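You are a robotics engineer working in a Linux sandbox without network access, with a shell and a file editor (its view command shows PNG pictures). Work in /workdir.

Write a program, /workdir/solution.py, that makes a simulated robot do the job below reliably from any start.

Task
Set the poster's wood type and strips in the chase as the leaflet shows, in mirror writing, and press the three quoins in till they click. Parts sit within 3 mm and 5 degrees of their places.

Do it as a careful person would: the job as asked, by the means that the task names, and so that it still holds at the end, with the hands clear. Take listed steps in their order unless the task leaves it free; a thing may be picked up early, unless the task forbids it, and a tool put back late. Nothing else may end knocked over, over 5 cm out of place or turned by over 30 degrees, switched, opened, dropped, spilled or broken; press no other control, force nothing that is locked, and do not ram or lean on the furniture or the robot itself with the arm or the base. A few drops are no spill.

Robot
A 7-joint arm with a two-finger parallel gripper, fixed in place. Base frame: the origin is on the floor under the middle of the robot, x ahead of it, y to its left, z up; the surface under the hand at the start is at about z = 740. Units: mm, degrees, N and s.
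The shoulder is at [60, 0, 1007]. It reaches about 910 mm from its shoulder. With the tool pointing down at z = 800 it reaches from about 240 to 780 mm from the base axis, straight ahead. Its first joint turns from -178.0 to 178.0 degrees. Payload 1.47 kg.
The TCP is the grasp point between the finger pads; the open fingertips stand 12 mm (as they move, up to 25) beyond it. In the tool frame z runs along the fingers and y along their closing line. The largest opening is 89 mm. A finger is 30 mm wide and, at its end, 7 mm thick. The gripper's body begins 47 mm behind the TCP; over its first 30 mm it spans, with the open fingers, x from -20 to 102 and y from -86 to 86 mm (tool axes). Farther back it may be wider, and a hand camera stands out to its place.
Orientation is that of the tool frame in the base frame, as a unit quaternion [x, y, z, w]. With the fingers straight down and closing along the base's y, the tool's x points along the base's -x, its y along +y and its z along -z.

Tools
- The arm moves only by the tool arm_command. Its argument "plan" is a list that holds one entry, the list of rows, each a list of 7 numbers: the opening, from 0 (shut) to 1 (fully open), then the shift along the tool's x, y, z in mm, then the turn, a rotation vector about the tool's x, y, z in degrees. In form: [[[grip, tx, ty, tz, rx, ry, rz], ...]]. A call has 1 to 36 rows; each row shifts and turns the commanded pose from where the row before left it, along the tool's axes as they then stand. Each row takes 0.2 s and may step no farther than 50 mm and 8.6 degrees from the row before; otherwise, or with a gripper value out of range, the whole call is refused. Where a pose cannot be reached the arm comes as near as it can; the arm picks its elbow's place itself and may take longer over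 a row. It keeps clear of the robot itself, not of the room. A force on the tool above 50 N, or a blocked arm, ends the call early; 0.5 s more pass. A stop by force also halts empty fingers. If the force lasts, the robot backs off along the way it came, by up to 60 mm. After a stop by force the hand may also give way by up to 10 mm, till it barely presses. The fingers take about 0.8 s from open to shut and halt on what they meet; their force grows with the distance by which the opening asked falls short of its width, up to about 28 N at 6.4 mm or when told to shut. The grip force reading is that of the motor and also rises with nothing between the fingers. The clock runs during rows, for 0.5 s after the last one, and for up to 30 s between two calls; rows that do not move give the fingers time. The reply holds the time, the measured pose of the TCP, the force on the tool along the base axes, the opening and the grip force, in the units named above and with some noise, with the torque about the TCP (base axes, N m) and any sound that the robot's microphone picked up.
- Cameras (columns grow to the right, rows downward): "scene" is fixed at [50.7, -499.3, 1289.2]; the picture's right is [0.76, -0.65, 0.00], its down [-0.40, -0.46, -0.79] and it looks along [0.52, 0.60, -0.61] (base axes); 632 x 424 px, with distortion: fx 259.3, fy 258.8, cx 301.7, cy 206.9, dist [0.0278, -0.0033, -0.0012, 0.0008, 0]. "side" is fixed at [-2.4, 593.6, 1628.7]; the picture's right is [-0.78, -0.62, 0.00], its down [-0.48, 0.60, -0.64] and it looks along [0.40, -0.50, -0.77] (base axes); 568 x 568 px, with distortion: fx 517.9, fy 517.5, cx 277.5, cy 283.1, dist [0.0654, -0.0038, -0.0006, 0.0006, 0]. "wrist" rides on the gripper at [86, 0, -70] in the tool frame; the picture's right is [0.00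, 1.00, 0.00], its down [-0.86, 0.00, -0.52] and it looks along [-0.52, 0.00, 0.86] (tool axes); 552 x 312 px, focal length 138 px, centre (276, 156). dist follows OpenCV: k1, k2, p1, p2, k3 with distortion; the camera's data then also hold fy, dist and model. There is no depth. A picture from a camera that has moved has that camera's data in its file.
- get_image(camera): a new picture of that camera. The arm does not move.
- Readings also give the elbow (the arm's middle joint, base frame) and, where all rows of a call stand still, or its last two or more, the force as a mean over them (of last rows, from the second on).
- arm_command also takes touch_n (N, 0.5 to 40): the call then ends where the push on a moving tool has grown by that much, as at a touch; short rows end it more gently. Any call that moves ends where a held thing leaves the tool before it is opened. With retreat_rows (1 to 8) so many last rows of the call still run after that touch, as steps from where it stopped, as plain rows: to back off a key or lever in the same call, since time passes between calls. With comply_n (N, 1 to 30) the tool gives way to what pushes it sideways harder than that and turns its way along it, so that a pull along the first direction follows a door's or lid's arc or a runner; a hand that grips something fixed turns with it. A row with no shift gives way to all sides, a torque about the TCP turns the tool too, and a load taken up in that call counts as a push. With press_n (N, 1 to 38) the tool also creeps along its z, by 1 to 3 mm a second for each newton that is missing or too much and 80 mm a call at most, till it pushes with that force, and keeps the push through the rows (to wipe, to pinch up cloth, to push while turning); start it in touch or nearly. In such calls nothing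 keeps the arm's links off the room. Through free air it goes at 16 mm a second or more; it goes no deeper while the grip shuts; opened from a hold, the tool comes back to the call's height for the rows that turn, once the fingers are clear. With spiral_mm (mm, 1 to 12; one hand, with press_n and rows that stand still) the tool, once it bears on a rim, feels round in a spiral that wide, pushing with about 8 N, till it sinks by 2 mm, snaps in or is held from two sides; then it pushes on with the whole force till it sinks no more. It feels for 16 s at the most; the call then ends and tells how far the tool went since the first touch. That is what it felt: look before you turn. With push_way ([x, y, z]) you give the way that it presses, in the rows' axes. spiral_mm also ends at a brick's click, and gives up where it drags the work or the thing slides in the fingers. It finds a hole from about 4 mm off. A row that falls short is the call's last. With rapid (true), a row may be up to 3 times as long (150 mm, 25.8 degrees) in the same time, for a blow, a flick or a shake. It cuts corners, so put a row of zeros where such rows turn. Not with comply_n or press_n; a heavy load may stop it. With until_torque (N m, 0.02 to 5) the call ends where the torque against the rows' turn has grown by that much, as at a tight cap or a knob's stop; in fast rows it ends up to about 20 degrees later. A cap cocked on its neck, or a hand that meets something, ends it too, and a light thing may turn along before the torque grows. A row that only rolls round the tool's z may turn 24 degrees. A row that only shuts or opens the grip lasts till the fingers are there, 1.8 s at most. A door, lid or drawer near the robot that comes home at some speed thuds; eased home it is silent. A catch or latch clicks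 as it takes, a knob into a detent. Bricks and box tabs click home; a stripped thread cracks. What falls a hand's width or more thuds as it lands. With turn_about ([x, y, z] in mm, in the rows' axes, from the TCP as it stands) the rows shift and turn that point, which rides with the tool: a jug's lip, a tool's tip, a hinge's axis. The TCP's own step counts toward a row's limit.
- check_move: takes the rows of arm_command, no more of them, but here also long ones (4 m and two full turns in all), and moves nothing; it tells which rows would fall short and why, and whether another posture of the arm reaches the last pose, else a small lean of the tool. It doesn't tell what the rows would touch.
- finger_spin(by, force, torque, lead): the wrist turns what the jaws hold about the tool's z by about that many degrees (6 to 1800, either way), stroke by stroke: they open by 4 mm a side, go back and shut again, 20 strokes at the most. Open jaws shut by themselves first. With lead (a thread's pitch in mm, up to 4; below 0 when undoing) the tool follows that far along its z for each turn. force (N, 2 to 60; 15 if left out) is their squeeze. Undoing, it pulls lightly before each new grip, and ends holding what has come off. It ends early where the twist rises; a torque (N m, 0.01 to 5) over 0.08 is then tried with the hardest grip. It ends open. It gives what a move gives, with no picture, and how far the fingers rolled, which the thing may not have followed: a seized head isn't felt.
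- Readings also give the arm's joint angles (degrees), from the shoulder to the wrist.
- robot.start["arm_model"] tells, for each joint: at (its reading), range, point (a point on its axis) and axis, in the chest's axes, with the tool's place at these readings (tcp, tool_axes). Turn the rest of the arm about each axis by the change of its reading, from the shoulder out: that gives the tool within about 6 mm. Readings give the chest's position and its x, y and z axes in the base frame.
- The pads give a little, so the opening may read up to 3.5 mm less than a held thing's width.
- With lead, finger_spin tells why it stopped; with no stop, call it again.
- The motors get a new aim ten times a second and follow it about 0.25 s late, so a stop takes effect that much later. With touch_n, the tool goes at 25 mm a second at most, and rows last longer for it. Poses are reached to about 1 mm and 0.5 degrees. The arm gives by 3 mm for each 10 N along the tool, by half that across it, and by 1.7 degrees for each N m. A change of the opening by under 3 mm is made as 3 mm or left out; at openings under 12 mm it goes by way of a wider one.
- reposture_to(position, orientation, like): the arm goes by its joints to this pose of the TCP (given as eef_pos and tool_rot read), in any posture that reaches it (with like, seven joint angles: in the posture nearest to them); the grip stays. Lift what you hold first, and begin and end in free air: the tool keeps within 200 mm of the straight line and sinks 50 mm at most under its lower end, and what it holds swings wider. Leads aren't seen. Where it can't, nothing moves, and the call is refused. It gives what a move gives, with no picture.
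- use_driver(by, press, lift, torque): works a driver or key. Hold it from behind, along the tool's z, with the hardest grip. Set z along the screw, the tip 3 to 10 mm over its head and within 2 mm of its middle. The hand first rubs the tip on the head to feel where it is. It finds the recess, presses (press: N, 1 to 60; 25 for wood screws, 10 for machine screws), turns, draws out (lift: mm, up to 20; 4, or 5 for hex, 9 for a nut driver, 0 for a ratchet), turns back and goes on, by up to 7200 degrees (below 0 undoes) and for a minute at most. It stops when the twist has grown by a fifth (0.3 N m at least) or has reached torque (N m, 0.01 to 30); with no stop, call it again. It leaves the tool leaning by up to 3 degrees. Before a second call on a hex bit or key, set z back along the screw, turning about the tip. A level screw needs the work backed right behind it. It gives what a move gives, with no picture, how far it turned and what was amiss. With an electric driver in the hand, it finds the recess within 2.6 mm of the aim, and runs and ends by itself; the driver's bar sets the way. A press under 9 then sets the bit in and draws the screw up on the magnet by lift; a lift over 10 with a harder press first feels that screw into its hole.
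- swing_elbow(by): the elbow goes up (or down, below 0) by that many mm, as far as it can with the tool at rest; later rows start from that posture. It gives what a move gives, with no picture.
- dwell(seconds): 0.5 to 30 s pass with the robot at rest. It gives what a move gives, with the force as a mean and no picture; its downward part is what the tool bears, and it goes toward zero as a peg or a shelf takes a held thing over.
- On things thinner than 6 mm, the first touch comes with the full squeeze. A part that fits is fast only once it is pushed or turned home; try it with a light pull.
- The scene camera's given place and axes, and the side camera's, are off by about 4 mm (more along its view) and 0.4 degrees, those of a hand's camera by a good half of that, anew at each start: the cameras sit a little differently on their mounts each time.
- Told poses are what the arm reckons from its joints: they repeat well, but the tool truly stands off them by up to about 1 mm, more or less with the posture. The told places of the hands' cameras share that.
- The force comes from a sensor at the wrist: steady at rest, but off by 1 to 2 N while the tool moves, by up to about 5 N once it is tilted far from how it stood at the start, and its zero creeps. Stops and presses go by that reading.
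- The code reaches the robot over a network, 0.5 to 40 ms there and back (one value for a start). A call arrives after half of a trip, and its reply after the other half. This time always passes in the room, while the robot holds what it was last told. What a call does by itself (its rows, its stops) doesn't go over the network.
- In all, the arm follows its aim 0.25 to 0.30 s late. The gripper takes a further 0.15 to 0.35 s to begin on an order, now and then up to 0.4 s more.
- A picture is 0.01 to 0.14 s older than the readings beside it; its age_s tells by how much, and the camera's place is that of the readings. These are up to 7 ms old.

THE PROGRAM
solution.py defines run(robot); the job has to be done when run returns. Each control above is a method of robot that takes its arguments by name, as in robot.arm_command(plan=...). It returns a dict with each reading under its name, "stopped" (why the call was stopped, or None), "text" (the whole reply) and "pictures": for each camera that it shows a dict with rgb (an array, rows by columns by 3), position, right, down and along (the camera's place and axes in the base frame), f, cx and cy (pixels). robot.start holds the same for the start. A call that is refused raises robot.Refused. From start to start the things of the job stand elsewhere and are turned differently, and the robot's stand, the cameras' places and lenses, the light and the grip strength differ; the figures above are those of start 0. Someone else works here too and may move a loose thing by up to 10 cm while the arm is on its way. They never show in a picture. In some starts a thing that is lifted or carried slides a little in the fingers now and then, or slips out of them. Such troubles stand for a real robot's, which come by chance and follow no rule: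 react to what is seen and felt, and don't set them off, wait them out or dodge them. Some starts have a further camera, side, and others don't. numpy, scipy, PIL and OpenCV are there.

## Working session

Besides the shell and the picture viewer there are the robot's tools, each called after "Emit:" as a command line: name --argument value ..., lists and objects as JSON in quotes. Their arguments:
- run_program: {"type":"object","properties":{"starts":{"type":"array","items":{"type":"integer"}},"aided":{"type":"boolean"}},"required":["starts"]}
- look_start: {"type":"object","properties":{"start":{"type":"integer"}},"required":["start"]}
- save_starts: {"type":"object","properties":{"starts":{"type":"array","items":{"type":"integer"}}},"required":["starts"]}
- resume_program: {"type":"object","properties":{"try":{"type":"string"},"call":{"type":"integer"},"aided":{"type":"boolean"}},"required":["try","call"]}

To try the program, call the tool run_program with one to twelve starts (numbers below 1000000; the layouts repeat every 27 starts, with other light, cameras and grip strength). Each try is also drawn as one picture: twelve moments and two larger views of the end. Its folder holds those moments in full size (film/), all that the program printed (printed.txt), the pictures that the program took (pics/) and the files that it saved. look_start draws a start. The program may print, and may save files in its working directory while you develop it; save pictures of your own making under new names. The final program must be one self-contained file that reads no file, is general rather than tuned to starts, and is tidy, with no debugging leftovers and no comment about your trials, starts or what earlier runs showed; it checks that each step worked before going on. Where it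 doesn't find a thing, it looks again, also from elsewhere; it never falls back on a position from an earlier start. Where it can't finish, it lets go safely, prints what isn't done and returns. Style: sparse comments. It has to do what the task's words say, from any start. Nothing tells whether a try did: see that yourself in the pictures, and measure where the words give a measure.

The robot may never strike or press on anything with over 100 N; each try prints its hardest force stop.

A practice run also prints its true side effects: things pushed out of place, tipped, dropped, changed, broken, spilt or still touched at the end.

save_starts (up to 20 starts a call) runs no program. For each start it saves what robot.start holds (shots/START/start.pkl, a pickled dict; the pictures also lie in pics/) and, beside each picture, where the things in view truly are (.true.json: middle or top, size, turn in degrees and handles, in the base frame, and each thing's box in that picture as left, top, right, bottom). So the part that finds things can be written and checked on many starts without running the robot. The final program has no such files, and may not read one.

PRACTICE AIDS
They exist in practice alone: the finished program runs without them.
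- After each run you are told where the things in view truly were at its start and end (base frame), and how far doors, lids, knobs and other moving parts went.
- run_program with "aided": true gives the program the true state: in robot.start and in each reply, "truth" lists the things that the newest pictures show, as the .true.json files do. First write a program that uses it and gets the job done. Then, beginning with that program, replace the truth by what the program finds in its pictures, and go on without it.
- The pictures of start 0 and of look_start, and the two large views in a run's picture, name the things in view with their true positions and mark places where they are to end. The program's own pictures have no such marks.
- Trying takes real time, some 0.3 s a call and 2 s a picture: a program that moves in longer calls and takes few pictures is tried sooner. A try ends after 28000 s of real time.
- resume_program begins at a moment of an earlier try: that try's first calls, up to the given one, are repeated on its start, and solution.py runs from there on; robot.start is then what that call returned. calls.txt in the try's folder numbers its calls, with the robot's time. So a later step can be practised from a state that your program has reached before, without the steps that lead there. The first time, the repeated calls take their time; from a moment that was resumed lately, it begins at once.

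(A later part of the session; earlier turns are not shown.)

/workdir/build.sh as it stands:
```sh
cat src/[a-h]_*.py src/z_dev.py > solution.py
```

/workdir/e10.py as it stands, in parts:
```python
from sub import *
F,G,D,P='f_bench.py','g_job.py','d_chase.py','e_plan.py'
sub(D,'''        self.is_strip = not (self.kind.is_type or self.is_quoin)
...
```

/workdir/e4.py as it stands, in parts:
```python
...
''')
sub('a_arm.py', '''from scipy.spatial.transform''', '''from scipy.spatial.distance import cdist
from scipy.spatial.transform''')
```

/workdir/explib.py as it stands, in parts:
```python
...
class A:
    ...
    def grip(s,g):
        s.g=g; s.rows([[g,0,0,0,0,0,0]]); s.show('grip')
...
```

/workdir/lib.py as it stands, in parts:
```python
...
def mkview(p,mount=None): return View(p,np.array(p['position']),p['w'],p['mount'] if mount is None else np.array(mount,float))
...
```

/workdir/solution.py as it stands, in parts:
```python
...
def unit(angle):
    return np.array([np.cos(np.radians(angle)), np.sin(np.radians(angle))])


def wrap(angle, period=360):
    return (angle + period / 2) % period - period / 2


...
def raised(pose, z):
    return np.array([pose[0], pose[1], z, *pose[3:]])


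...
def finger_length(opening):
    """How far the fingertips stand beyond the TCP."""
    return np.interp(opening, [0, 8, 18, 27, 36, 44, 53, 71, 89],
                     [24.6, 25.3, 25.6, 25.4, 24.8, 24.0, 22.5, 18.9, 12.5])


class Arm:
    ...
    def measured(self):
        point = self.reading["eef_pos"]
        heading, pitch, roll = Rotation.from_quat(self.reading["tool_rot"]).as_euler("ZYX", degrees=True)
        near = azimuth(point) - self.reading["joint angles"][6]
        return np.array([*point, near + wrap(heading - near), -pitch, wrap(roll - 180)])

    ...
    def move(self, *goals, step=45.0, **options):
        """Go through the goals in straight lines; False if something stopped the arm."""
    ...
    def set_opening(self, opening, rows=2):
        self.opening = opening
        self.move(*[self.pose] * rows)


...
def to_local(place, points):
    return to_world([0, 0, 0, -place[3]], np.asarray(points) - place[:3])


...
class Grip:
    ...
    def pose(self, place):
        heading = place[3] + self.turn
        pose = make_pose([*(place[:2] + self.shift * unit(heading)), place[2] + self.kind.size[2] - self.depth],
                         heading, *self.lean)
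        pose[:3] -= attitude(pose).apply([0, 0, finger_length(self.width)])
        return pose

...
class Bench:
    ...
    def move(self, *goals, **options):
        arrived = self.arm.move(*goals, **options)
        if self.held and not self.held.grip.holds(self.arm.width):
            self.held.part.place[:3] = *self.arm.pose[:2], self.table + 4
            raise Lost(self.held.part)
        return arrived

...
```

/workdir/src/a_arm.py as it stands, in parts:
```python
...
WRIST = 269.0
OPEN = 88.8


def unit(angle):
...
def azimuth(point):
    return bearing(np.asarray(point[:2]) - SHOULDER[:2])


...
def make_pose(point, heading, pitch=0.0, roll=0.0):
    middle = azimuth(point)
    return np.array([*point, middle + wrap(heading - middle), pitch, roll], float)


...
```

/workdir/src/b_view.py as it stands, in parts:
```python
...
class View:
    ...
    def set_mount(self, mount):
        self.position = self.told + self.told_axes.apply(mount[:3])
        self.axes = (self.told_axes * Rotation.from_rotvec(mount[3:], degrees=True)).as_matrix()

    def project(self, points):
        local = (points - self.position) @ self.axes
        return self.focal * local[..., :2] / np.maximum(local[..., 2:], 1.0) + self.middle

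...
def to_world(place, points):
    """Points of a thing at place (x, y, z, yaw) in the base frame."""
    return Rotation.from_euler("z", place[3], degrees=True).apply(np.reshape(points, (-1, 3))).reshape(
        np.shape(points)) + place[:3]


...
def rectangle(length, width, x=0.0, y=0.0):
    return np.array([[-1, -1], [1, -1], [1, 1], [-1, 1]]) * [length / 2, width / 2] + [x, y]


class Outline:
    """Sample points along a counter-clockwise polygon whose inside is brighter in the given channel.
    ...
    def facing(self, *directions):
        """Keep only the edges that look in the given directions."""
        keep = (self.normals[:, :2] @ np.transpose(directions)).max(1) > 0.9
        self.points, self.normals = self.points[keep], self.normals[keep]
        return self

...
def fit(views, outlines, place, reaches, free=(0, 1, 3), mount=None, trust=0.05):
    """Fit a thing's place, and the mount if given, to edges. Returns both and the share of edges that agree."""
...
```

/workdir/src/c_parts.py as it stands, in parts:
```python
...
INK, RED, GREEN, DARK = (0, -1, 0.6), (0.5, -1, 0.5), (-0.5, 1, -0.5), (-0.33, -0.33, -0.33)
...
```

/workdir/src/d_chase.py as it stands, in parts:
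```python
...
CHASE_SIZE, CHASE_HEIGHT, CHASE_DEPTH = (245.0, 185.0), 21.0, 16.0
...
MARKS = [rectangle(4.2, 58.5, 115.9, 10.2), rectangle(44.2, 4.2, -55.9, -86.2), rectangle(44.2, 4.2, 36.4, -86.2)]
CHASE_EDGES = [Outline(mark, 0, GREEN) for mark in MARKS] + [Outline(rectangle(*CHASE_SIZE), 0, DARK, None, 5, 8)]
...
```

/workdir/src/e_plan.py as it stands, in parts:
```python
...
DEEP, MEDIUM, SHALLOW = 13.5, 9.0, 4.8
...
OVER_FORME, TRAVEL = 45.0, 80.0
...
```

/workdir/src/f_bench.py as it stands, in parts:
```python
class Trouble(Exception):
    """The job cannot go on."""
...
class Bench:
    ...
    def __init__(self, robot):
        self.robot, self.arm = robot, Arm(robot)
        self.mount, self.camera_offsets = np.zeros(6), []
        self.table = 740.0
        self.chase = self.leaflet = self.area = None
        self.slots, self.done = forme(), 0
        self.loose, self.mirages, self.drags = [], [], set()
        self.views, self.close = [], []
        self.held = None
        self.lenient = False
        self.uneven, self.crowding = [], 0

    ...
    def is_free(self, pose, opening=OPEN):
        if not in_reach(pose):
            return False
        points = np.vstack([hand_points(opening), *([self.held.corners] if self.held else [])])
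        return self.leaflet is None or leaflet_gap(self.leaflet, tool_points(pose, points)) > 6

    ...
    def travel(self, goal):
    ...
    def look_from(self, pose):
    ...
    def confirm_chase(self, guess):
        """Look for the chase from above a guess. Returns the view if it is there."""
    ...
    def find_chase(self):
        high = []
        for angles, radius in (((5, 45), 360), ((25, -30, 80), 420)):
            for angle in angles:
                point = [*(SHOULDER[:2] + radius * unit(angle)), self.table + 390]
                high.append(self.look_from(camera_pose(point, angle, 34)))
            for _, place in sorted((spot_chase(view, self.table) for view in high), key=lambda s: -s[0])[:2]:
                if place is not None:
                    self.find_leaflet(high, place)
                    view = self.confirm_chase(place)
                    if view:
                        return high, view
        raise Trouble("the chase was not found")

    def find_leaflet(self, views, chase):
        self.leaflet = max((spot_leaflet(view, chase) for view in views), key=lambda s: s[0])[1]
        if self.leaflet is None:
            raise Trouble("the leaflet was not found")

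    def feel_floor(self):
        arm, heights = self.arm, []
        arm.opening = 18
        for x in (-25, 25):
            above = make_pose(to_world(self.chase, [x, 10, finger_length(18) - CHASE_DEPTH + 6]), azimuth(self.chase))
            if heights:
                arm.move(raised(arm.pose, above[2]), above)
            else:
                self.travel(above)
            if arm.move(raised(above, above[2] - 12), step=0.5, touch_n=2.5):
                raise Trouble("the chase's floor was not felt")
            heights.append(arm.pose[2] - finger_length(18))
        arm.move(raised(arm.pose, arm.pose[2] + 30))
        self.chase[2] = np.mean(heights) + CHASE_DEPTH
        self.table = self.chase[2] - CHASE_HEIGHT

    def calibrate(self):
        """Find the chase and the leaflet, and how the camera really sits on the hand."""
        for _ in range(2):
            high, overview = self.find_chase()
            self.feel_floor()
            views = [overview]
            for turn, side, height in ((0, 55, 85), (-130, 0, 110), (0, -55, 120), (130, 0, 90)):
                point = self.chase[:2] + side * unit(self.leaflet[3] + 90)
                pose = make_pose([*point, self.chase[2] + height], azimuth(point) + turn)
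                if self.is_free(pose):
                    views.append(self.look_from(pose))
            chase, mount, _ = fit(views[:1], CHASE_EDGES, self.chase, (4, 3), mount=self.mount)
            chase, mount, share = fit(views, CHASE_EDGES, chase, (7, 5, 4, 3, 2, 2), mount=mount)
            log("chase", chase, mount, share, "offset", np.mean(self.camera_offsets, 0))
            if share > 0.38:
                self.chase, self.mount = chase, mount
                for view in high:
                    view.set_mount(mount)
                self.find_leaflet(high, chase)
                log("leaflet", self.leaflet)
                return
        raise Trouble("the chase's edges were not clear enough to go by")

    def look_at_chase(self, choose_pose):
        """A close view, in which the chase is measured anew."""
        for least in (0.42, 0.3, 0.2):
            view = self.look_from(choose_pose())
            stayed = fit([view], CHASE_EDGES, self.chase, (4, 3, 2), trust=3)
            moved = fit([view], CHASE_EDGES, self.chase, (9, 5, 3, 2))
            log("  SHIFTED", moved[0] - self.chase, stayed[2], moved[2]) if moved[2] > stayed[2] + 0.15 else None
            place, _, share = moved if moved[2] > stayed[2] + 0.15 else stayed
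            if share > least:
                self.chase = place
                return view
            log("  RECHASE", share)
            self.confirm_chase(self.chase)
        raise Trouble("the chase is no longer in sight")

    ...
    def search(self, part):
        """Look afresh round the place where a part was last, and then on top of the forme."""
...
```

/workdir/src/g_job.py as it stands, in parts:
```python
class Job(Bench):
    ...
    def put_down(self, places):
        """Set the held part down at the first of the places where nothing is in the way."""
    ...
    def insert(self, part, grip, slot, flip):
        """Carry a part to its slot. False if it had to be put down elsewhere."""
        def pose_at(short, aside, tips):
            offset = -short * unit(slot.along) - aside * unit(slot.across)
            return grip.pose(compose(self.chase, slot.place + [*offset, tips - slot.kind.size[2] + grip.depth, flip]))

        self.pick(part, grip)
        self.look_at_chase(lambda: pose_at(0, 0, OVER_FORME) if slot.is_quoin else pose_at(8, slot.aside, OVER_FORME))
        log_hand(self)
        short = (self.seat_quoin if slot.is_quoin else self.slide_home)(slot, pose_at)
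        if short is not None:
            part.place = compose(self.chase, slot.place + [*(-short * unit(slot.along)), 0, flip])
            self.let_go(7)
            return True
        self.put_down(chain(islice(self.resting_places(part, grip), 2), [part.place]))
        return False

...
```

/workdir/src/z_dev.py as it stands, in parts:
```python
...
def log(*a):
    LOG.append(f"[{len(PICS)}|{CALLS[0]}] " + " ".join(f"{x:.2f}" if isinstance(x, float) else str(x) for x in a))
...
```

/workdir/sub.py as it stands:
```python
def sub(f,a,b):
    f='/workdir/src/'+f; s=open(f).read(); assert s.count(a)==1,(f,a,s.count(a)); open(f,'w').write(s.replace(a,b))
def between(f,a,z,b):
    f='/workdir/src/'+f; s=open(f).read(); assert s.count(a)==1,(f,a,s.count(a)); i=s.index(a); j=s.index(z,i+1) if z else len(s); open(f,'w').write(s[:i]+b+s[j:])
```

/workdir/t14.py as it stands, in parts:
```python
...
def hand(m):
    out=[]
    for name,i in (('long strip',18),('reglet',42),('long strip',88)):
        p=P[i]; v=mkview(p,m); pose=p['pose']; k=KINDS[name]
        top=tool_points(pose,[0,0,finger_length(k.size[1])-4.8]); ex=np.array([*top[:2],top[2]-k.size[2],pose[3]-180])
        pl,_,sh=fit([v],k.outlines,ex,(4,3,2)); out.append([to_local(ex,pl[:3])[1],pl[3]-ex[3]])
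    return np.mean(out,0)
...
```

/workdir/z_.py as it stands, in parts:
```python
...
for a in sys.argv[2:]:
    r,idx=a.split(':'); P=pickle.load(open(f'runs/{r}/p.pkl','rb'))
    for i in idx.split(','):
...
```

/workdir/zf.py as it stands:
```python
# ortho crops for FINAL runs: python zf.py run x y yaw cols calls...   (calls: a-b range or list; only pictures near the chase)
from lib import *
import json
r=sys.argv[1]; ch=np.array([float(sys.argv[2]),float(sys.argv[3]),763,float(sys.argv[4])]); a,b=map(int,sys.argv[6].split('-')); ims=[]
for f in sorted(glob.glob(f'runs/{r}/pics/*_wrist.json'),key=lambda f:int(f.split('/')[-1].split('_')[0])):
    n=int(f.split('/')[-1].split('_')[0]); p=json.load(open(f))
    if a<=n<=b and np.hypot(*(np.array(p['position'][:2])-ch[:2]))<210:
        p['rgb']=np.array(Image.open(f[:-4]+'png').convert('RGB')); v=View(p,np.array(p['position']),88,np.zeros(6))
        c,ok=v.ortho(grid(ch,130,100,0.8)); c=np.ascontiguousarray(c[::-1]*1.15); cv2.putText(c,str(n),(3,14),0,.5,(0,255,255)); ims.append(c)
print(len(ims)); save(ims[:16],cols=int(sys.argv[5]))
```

View /workdir/v/a.png

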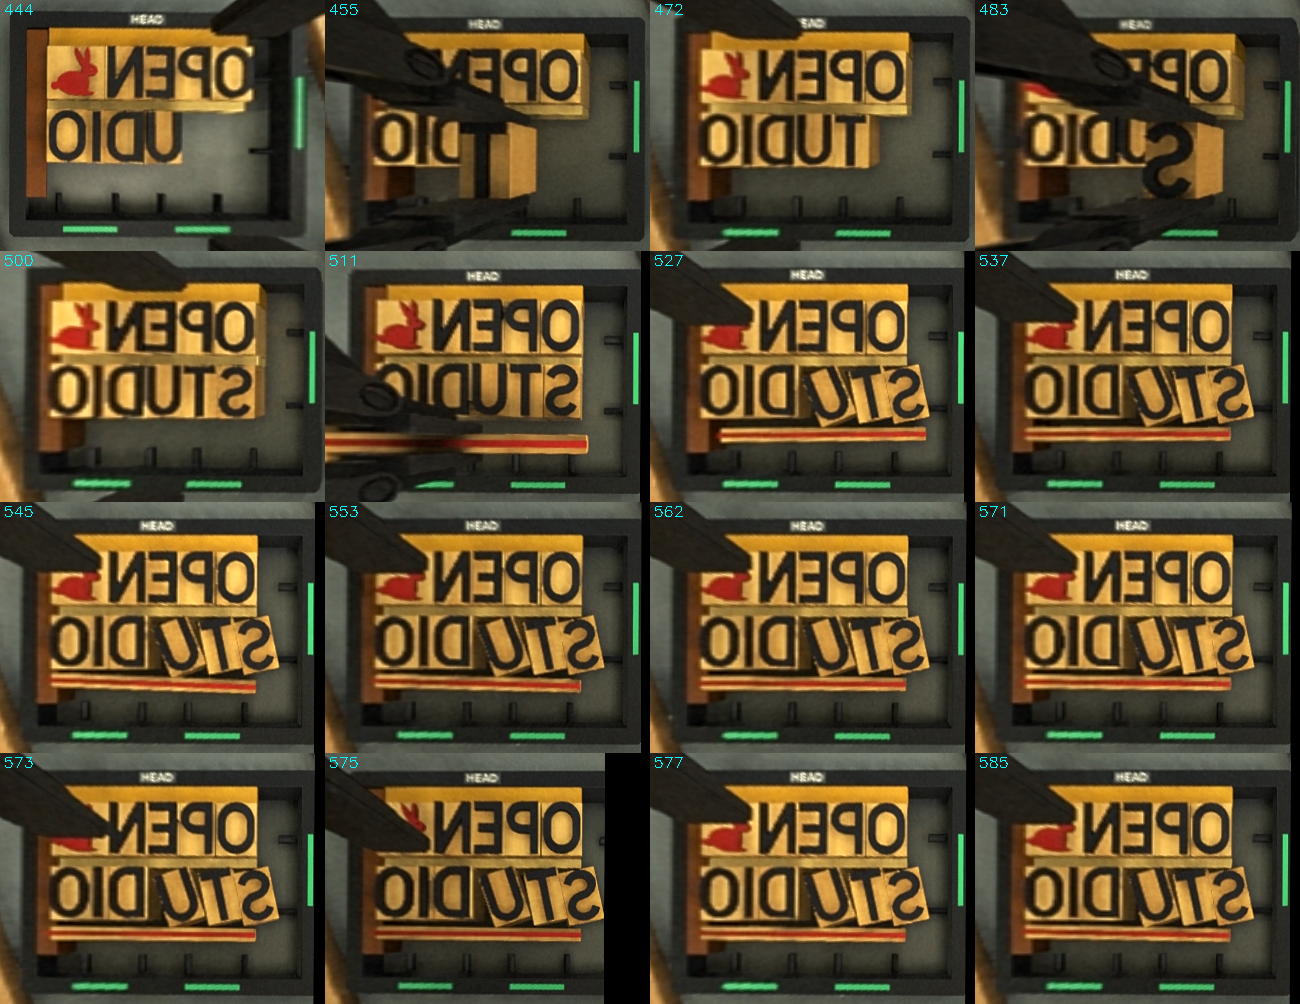

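```bash
cd /workdir && sed -n '510,528p' runs/033_start1020/calls.txt | tr '\n' ';' && cat > x_probe.py <<'E'
def run(robot):
    arm = Arm(robot); chase = np.array([494.,172,761,68])
    def show(tag):
        m = arm.measured(); f = arm.force
        print(tag, to_local(chase, m[:3]) - [0,0,finger_length(arm.width)-16], np.round(wrap(m[3]-chase[3]),1), m[4:], "F", to_local([0,0,0,chase[3]], f), arm.width, (arm.reading["stopped"] or "")[:20])
    arm.opening = 0
    show("start")
    arm.set_opening(15, 1); show("open")
    arm.move(arm.pose); show("low")
    arm.move(raised(arm.pose, arm.pose[2] + 3)); show("up")
    way = np.r_[unit(chase[3]),0,0,0,0]
    for i in range(10):
        arm.move(arm.pose + 4.0*way); show(i)
    robot.get_image(camera="wrist")
E
sh build.sh && cat x_probe.py >> solution.py
```

```text
510 840.9 s arm_command;511 841.0 s get_image;512 842.8 s arm_command;513 844.5 s arm_command;514 848.5 s arm_command;515 849.3 s arm_command;516 850.0 s arm_command;517 851.2 s arm_command;518 852.4 s arm_command;519 853.3 s arm_command;520 853.4 s get_image;521 854.5 s arm_command;522 854.5 s get_image;523 855.7 s arm_command;524 855.7 s get_image;525 857.4 s arm_command;526 857.4 s get_image;527 858.6 s arm_command;528 860.4 s arm_command;
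```

Emit:
resume_program --try "033_start1020" --call 513

```text
start 1020: the program ran to its end; ended at 855 s after 14 calls; force stops 0; side effects: none; picture: runs/034_start1020/film.png
truly, at the start (base frame, mm): poster chase middle [494.0, 172.0, 750.0], turned 68.0 degrees; poster letter o block middle [573.0, 554.0, 756.0], turned 111.0 degrees; poster letter p block middle [422.0, 490.0, 756.0], turned -176.0 degrees; poster letter e block middle [416.0, 358.0, 756.0], turned -102.0 degrees; poster letter n block middle [328.0, 536.0, 756.0], turned -144.0 degrees; hare cut block middle [492.0, 540.0, 756.0], turned -93.0 degrees; poster letter s block middle [362.0, 412.0, 756.0], turned 96.0 degrees; poster letter t block middle [344.0, 465.0, 756.0], turned 89.0 degrees; poster letter u block middle [492.0, 465.0, 756.0], turned -93.0 degrees; poster letter d block middle [492.0, 390.0, 756.0], turned -86.0 degrees; poster letter i block middle [424.0, 429.0, 756.0], turned -24.0 degrees; poster letter o block middle [680.0, 482.0, 752.0], turned 125.0 degrees; long furniture strip middle [719.0, -211.0, 748.0], turned -74.0 degrees; long furniture strip middle [427.0, -125.0, 752.0], turned -89.0 degrees; dark furniture strip middle [553.0, -125.0, 752.0], turned -91.0 degrees; dark furniture strip middle [379.0, -125.0, 752.0], turned -91.0 degrees
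truly, at the end (base frame, mm): poster chase middle [494.0, 172.0, 750.0], turned 68.0 degrees; poster letter o block middle [477.0, 239.0, 757.0], turned 68.0 degrees; poster letter p block middle [465.0, 210.0, 757.0], turned 68.0 degrees; poster letter e block middle [455.0, 185.0, 757.0], turned 68.0 degrees; poster letter n block middle [445.0, 159.0, 757.0], turned -112.0 degrees; hare cut block middle [430.0, 124.0, 757.0], turned 68.0 degrees; poster letter s block middle [531.0, 236.0, 757.0], turned 78.0 degrees; poster letter t block middle [521.0, 209.0, 757.0], turned 75.0 degrees; poster letter u block middle [509.0, 182.0, 757.0], turned 74.0 degrees; poster letter d block middle [492.0, 140.0, 757.0], turned 68.0 degrees; poster letter i block middle [483.0, 120.0, 757.0], turned 68.0 degrees; poster letter o block middle [475.0, 98.0, 757.0], turned 68.0 degrees; long furniture strip middle [719.0, -211.0, 748.0], turned -74.0 degrees; long furniture strip middle [425.0, 190.0, 753.0], turned 68.0 degrees; dark furniture strip middle [448.0, 83.0, 753.0], turned -22.0 degrees; dark furniture strip middle [379.0, -125.0, 752.0], turned -91.0 degrees
start [ -9.9 -60.1  16.6] -0.3 [-0.1  0.1] F [-0.1  0.1 -0.6] 0.0 
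open [-10.  -60.4  16. ] -0.4 [-0.1 -0.1] F [-0.2 -1.9 -0.1] 15.0 
low [ -9.9 -60.3  16. ] -0.3 [-0.1 -0.1] F [-0.1 -1.9  0.1] 15.0 
up [-10.  -60.1  17.8] -0.4 [-0.1  0.1] F [-0.4 -1.9 -1. ] 15.0 
0 [ -6.3 -60.2  18.1] -0.4 [-0.2 -0.1] F [-1.3 -2.2 -0.7] 15.0 
1 [ -2.2 -59.8  18. ] -0.3 [-0.2 -0.1] F [-1.3 -2.2 -1. ] 15.0 
2 [  1.5 -60.1  18.6] -0.3 [-0.1 -0.1] F [-1.1 -1.9 -0.6] 15.0 
3 [  6.2 -59.7  18.5] -0.3 [-0.1  0.1] F [-0.4 -0.1 -0.7] 15.0 
4 [  9.6 -59.6  18.9] -0.3 [-0.1  0.1] F [-0.4  0.  -0.7] 15.0 
5 [ 14.1 -59.   18.8] -0.3 [-0.2 -0. ] F [-0.5 -0.  -0.9] 15.0 
6 [ 18.1 -60.   18.3] -0.3 [-0.2 -0. ] F [-0.4  0.  -1.1] 15.0 
7 [ 21.6 -59.6  18.4] -0.3 [-0.1  0.1] F [-0.6  0.2 -0.6] 15.0 
8 [ 25.8 -59.7  18.3] -0.3 [-0.1  0.1] F [-0.6 -0.4 -1. ] 15.0 
9 [ 30.2 -59.2  18.3] -0.3 [-0.1  0.1] F [-0.5 -0.3 -0.9] 15.0
```

```bash
cd /workdir && python - <<'E'
s=open('zf.py').read()
s=s.replace("for f in sorted(","calls=[0]+[int(l.split()[0]) for l in open(f'runs/{r}/calls.txt') if 'get_image' in l]\nfor n,f in zip(calls,sorted(").replace("split('_')[0])):\n    n=int(f.split('/')[-1].split('_')[0]); p=","split('_')[0]))):\n    p=")
open('zf.py','w').write(s)
import glob
fs=sorted(int(f.split('/')[-1].split('_')[0]) for f in glob.glob('runs/033_start1020/pics/*_wrist.json'))
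calls=[0]+[int(l.split()[0]) for l in open('runs/033_start1020/calls.txt') if 'get_image' in l]
print(len(fs),len(calls),[(f,c) for f,c in zip(fs,calls) if 495<f<540])
E
sed -n '455,480p' runs/033_start1020/calls.txt | tr '\n' ';'
```

```text
148 148 [(500, 452), (502, 454), (505, 456), (511, 462), (527, 478), (537, 487)]
455 751.8 s arm_command;456 751.8 s get_image;457 753.6 s arm_command;458 755.4 s arm_command;459 756.8 s arm_command;460 757.9 s arm_command;461 763.5 s arm_command;462 763.5 s get_image;463 764.6 s arm_command;464 767.1 s arm_command;465 768.3 s arm_command;466 769.0 s arm_command;467 769.8 s arm_command;468 774.0 s arm_command;469 775.4 s arm_command;470 776.9 s arm_command;471 778.4 s arm_command;472 779.2 s arm_command;473 780.0 s arm_command;474 780.7 s arm_command;475 781.9 s arm_command;476 782.9 s arm_command;477 784.4 s arm_command;478 784.5 s get_image;479 787.9 s arm_command;480 789.6 s arm_command;
```

```bash
cd /workdir && sed -i 's/range(10)/range(12)/' x_probe.py && sh build.sh && cat x_probe.py >> solution.py
```

```text
(no output)
```

Emit:
resume_program --try "033_start1020" --call 464

```text
start 1020: the program ran to its end; ended at 779 s after 16 calls; force stops 0; side effects: none; picture: runs/035_start1020/film.png
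truly, at the start (base frame, mm): poster chase middle [494.0, 172.0, 750.0], turned 68.0 degrees; poster letter o block middle [573.0, 554.0, 756.0], turned 111.0 degrees; poster letter p block middle [422.0, 490.0, 756.0], turned -176.0 degrees; poster letter e block middle [416.0, 358.0, 756.0], turned -102.0 degrees; poster letter n block middle [328.0, 536.0, 756.0], turned -144.0 degrees; hare cut block middle [492.0, 540.0, 756.0], turned -93.0 degrees; poster letter s block middle [362.0, 412.0, 756.0], turned 96.0 degrees; poster letter t block middle [344.0, 465.0, 756.0], turned 89.0 degrees; poster letter u block middle [492.0, 465.0, 756.0], turned -93.0 degrees; poster letter d block middle [492.0, 390.0, 756.0], turned -86.0 degrees; poster letter i block middle [424.0, 429.0, 756.0], turned -24.0 degrees; poster letter o block middle [680.0, 482.0, 752.0], turned 125.0 degrees; long furniture strip middle [719.0, -211.0, 748.0], turned -74.0 degrees; long furniture strip middle [427.0, -125.0, 752.0], turned -89.0 degrees; dark furniture strip middle [553.0, -125.0, 752.0], turned -91.0 degrees; dark furniture strip middle [379.0, -125.0, 752.0], turned -91.0 degrees
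truly, at the end (base frame, mm): poster chase middle [494.0, 172.0, 750.0], turned 68.0 degrees; poster letter o block middle [477.0, 239.0, 757.0], turned 68.0 degrees; poster letter p block middle [465.0, 210.0, 757.0], turned 68.0 degrees; poster letter e block middle [455.0, 185.0, 757.0], turned 68.0 degrees; poster letter n block middle [445.0, 159.0, 757.0], turned -112.0 degrees; hare cut block middle [430.0, 124.0, 757.0], turned 68.0 degrees; poster letter s block middle [530.0, 235.0, 757.0], turned 83.0 degrees; poster letter t block middle [522.0, 208.0, 757.0], turned 82.0 degrees; poster letter u block middle [511.0, 176.0, 757.0], turned 93.0 degrees; poster letter d block middle [491.0, 140.0, 757.0], turned 68.0 degrees; poster letter i block middle [483.0, 119.0, 757.0], turned 68.0 degrees; poster letter o block middle [474.0, 98.0, 757.0], turned 68.0 degrees; long furniture strip middle [719.0, -211.0, 748.0], turned -74.0 degrees; long furniture strip middle [425.0, 190.0, 753.0], turned 68.0 degrees; dark furniture strip middle [448.0, 83.0, 753.0], turned -22.0 degrees; dark furniture strip middle [379.0, -125.0, 752.0], turned -91.0 degrees
start [  6.4 -51.7  14.2] -0.3 [-0.1  0.1] F [-0.4  0.  -0.7] 9.9 
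open [  6.4 -52.1  14.3] -0.3 [-0.1 -0.1] F [-0.6 -1.2 -0.5] 15.0 
low [  6.4 -52.   14.3] -0.3 [-0.1 -0.1] F [-0.6 -1.5 -0.4] 15.0 
up [  6.4 -50.9  17.7] -0.3 [ 0.  -0.2] F [-0.2 -1.3 -1. ] 15.0 
0 [ 10.2 -51.6  17.6] -0.3 [-0.1 -0.1] F [-1.  -2.3 -0.3] 14.3 
1 [ 14.6 -51.3  18.1] -0.3 [-0.1 -0.1] F [-0.9 -2.2  0.1] 15.0 
2 [ 18.5 -51.5  18.2] -0.3 [-0.1 -0.1] F [-0.6 -2.2 -0.3] 15.0 
3 [ 22.6 -51.1  17.6] -0.3 [-0.1 -0.1] F [-0.5 -2.2 -0.1] 15.0 
4 [ 26.5 -51.3  17.7] -0.3 [-0.1  0.1] F [-0.3 -2.  -0.4] 15.0 
5 [ 30.9 -50.7  17.9] -0.3 [-0.1  0.1] F [-1.1 -0.7 -0.7] 15.0 
6 [ 34.9 -51.1  17.8] -0.3 [-0.1  0.1] F [-0.1 -0.2 -0.7] 15.0 
7 [ 38.2 -50.9  17.7] -0.3 [-0.1  0.1] F [-0.4  0.1 -0.8] 15.0 
8 [ 41.9 -50.8  17.8] -0.3 [-0.1  0.1] F [-0.6 -0.1 -1.2] 15.0 
9 [ 46.9 -51.   17.7] -0.3 [-0.1  0.1] F [-0.5 -0.  -1. ] 15.0 
10 [ 50.6 -51.3  18.1] -0.3 [-0.1  0.1] F [-0.3  0.1 -0.5] 15.0 
11 [ 54.3 -50.8  17.8] -0.3 [-0.1  0.1] F [-0.5 -0.2 -0.9] 15.0
```

```bash
cd /workdir && python - <<'E'
import glob,re,numpy as np,collections
R=collections.defaultdict(list)
for f in glob.glob('runs/0[23][1248]_*/log.txt'):
    for l in open(f):
        m=re.search(r'grip \S+ \S+ \(0, 0\).* w (\S+) \[(.*)\]',l)
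        if m: R[round(float(m[1])/4)*4].append([float(x) for x in m[2].split()][:3])
for k in sorted(R): 
    a=np.array(R[k]); print(k,len(a),a.mean(0).round(2),a.std(0).round(2),np.percentile(a[:,2],[2,98]).round(1))
E
for d in runs/031_*; do grep -h ' chase \[' $d/log.txt | cut -c1-150; done; grep -h "press" runs/031_*/log.txt | awk '{print $3}' | tr '\n' ' '
```

```text
0 5 [-0.04 -0.44  2.2 ] [0.41 0.16 5.12] [-1.  11.4]
8 69 [ 0.02  0.05 -0.41] [0.39 0.37 0.66] [-1.7  0.8]
12 9 [ 0.27 -0.08  0.02] [0.22 0.32 0.59] [-1.2  0.7]
16 162 [ 0.08  0.04 -0.12] [0.46 0.37 0.63] [-1.6  1. ]
20 122 [ 0.05 -0.11 -0.03] [0.43 0.4  1.27] [-1.8  4.2]
32 2 [-0.05  0.05  1.25] [0.65 0.25 0.35] [0.9 1.6]
40 266 [0.04 0.03 0.25] [0.42 0.4  0.91] [-1.1  1.9]
44 156 [0.   0.02 0.19] [0.47 0.38 0.71] [-1.2  1.8]
[7|21] chase [ 385.   447.6  760.7   44.9] [ 1.7 -3.  -1.3  0.   0.  -0.1] 0.94 offset [ 0.9  0.4 -0.7]
[7|21] chase [ 572.4  116.1  760.5   73. ] [-1.  -2.2  1.9  0.  -0.1  0.1] 0.75 offset [ 1.3  0.9 -0.8]
[7|19] chase [ 566.6  123.2  760.5   70. ] [ 0.1 -1.4  1.2 -0.1 -0.   0. ] 0.75 offset [ 1.   0.1 -0.6]
[7|19] chase [ 512.1   68.6  761.3  100.7] [ 1.1  1.9 -7.3  0.   0.1  0.1] 0.85 offset [ 0.3  1.1 -0.7]
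[7|21] chase [ 370.4  408.6  760.7  325.1] [ 2.3  1.  -3.7 -0.   0.  -0.1] 0.94 offset [ 0.1  1.  -0.4]
[8|21] chase [ 551.   112.9  760.8  164.1] [-0.3  1.8 -3.5 -0.1  0.1  0.1] 0.71 offset [-1.3 -0.6 -0.7]
[7|21] chase [ 479.3   89.2  760.8  267.5] [ 0.6  2.8 -2.6 -0.1 -0.   0. ] 0.82 offset [ 0.1  1.3 -0.7]
[7|19] chase [ 384.9  448.   760.8   44.8] [-0.  -1.8  0.7  0.  -0.  -0.1] 0.53 offset [-0.1 -1.5 -0.9]
[7|19] chase [ 435.9  102.1  760.5  269.8] [ 1.1  2.1 -5.6 -0.  -0.1 -0. ] 0.84 offset [ 0.5 -0.8 -0.5]
[7|19] chase [ 555.9  131.1  760.2  203.3] [ 2.3  1.1 -5.7 -0.2 -0.1 -0.1] 0.99 offset [-1.4  0.2 -0.7]
1.31 1.38 1.19 1.50 1.38 1.38 1.31 1.62 1.19 1.35 1.35 1.23 1.31 1.50 1.38 1.46 1.35 1.46 1.27 1.27 1.27 1.19 1.31 1.38 1.38 1.38 1.38 
```

```bash
cd /workdir && cat > e12.py <<'E'
from sub import *
between('g_job.py','''                    end = pose_at(short, slot.aside, size[2] - SHALLOW)
''','''                arm.set_opening(0, 1)
                return short''','''                    arm.move(above, step=8)
                    arm.opening = grip.width + 12
                    arm.move(pose_at(short, slot.aside, OVER_FORME), pose_at(short, slot.aside, size[2] + 6), step=25)
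                    arm.move(pose_at(short, slot.aside, size[2] - SHALLOW), step=2, touch_n=3)
''')
E
python e12.py && cat > t53.py <<'E'
from lib import *
rng=np.random.default_rng(0)
def edges(d): return [Outline(m,0,GREEN).facing(d,-d) for m in MARKS]+[Outline(rectangle(*CHASE_SIZE),0,DARK,None,5,8).facing(d,-d)]
EX,EY=edges(unit(0)),edges(unit(90))
def share(v,E,place):
    n=t=0
    for o in E:
        pts,pix,ac,c=o.search(v,place,2); t+=c
        n+=np.sum(np.abs(((v.project(to_world(place,pts))-pix)*ac).sum(1))<0.7) if len(pts) else 0
    return n/max(t,12),t
def look(v,prior):
    a=fit([v],CHASE_EDGES,prior,(4,3,2),trust=3); b=fit([v],CHASE_EDGES,prior,(9,5,3,2))
    return b if b[2]>a[2]+.15 else a
for r in sys.argv[1:]:
    P=pickle.load(open(f'runs/{r}/p.pkl','rb')); good=[];bad=[]
    for i,p in enumerate(P):
        if i>17 and np.hypot(*(p['pose'][:2]-p['chase'][:2]))<125 and p['pose'][2]<900 and ('held' in p or i%3==0):
            v=mkview(p); pl,_,s=look(v,p['chase']); good.append([s,*share(v,EX,pl),*share(v,EY,pl)])
            for k in range(4):
                ang=p['chase'][3]+(90*rng.integers(4)+rng.normal()*4 if k<2 else rng.uniform(0,360))
                pl2,_,s=look(v,p['chase']+[*(rng.uniform(12,90)*unit(ang)),0,rng.normal()])
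                if np.linalg.norm(pl2-pl)>3: bad.append([s,share(v,EX,pl2)[0],share(v,EY,pl2)[0],k])
    g=np.array(good); b=np.array(bad); m=np.minimum(g[:,1],g[:,3]); mb=b[:,1:3].min(1)
    print(r,len(g),'good',np.percentile(g[:,0],[0,10,50]),'mindir',np.percentile(m,[0,10,50]),'nx',g[:,2].min(),'| bad',np.percentile(b[:,0],[50,90,100]),'>.42',(b[:,0]>.42).sum(),'/',len(b),'mindir',np.percentile(mb,[50,90,100]))
E
python t53.py 031_start53 031_start92 031_start136 031_start141 031_start143 028_start88
```

```text
031_start53 39 good [0.27 0.38 0.7 ] mindir [0.08 0.15 0.59] nx 25.0 | bad [0.18 0.41 0.77] >.42 14 / 153 mindir [0.02 0.25 0.45]
031_start92 24 good [0.46 0.7  0.84] mindir [0.15 0.38 0.68] nx 8.0 | bad [0.17 0.45 1.  ] >.42 12 / 92 mindir [0.   0.21 0.5 ]
031_start136 28 good [0.57 0.64 0.81] mindir [0.39 0.53 0.76] nx 16.0 | bad [0.11 0.4  0.82] >.42 10 / 111 mindir [0.01 0.19 0.48]
031_start141 30 good [0.5  0.57 0.67] mindir [0.33 0.37 0.54] nx 8.0 | bad [0.08 0.32 0.76] >.42 5 / 108 mindir [0.   0.14 0.67]
031_start143 30 good [0.5  0.56 0.82] mindir [0.32 0.41 0.62] nx 8.0 | bad [0.16 0.44 1.  ] >.42 13 / 109 mindir [0.   0.17 0.67]
028_start88 32 good [0.52 0.56 0.74] mindir [0.26 0.35 0.51] nx 8.0 | bad [0.06 0.41 1.  ] >.42 11 / 117 mindir [0.   0.19 0.36]
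```

```bash
cd /workdir && cat > e13.py <<'E'
from sub import *
between('f_bench.py','    def feel_floor(self):','    def look_at_chase','''    def feel_floor(self):
        """Take the table's height from two touches of the chase's floor. False if they do not agree."""
        arm, heights = self.arm, []
        arm.opening = 18
        for x in (-25, 25):
            above = make_pose(to_world(self.chase, [x, 10, finger_length(18) + 12]), azimuth(self.chase))
            self.travel(above)
            arm.move(raised(above, above[2] - 40), step=2, touch_n=3)
            arm.move(raised(arm.pose, arm.pose[2] + 7))
            if not arm.move(raised(arm.pose, arm.pose[2] - 12), step=0.5, touch_n=2.5):
                heights.append(arm.pose[2] - finger_length(18))
        arm.move(raised(arm.pose, arm.pose[2] + 30))
        log("floor", np.array(heights))
        if len(heights) < 2 or np.ptp(heights) > 2:
            return False
        self.chase[2] = np.mean(heights) + CHASE_DEPTH
        self.table = self.chase[2] - CHASE_HEIGHT
        return True

    def circle_chase(self):
        """Views of the chase from several sides and heights; none if it has been moved meanwhile."""
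        before, views = self.chase, []
        for turn, side, height in ((0, 55, 85), (-130, 0, 110), (0, -55, 120), (130, 0, 90)):
            point = before[:2] + side * unit(self.leaflet[3] + 90)
            pose = make_pose([*point, before[2] + height], azimuth(point) + turn)
            if self.is_free(pose):
                views.append(self.look_from(pose))
        overview = self.confirm_chase(before)
        log("moved", self.chase - before)
        return [overview] + views if overview and np.linalg.norm(wrap(self.chase - before)) < 6 else []

    def calibrate(self):
        """Find the chase and the leaflet, and how the camera really sits on the hand."""
        for _ in range(4):
            self.table = TABLE
            high = self.find_chase()
            views = self.feel_floor() and self.circle_chase()
            if not views:
                log("  RECALIBRATE")
                continue
            chase, mount, _ = fit(views[:1], CHASE_EDGES, self.chase, (4, 3), mount=self.mount)
            chase, mount, share = fit(views, CHASE_EDGES, chase, (7, 5, 4, 3, 2, 2), mount=mount)
            log("chase", chase, mount, share, "offset", np.mean(self.camera_offsets, 0))
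            if share > 0.38:
                self.chase, self.mount = chase, mount
                for view in high:
                    view.set_mount(mount)
                self.find_leaflet(high, chase)
                log("leaflet", self.leaflet)
                return
        raise Trouble("the chase could not be measured")

''')
sub('f_bench.py','''                    view = self.confirm_chase(place)
                    if view:
                        return high, view
''','''                    if self.confirm_chase(place):
                        return high
''')
sub('f_bench.py','self.table = 740.0','self.table = TABLE')
sub('a_arm.py','OPEN = 88.8\n','OPEN = 88.8\nTABLE = 740.0\n')
sub('g_job.py','''            return True
        self.put_down(chain(islice''','''            return True
        self.confirm_chase(self.chase)
        self.put_down(chain(islice''')
E
python e13.py && python final.py && sh build.sh
```

```text
once []
1427 lines; longest 128
```

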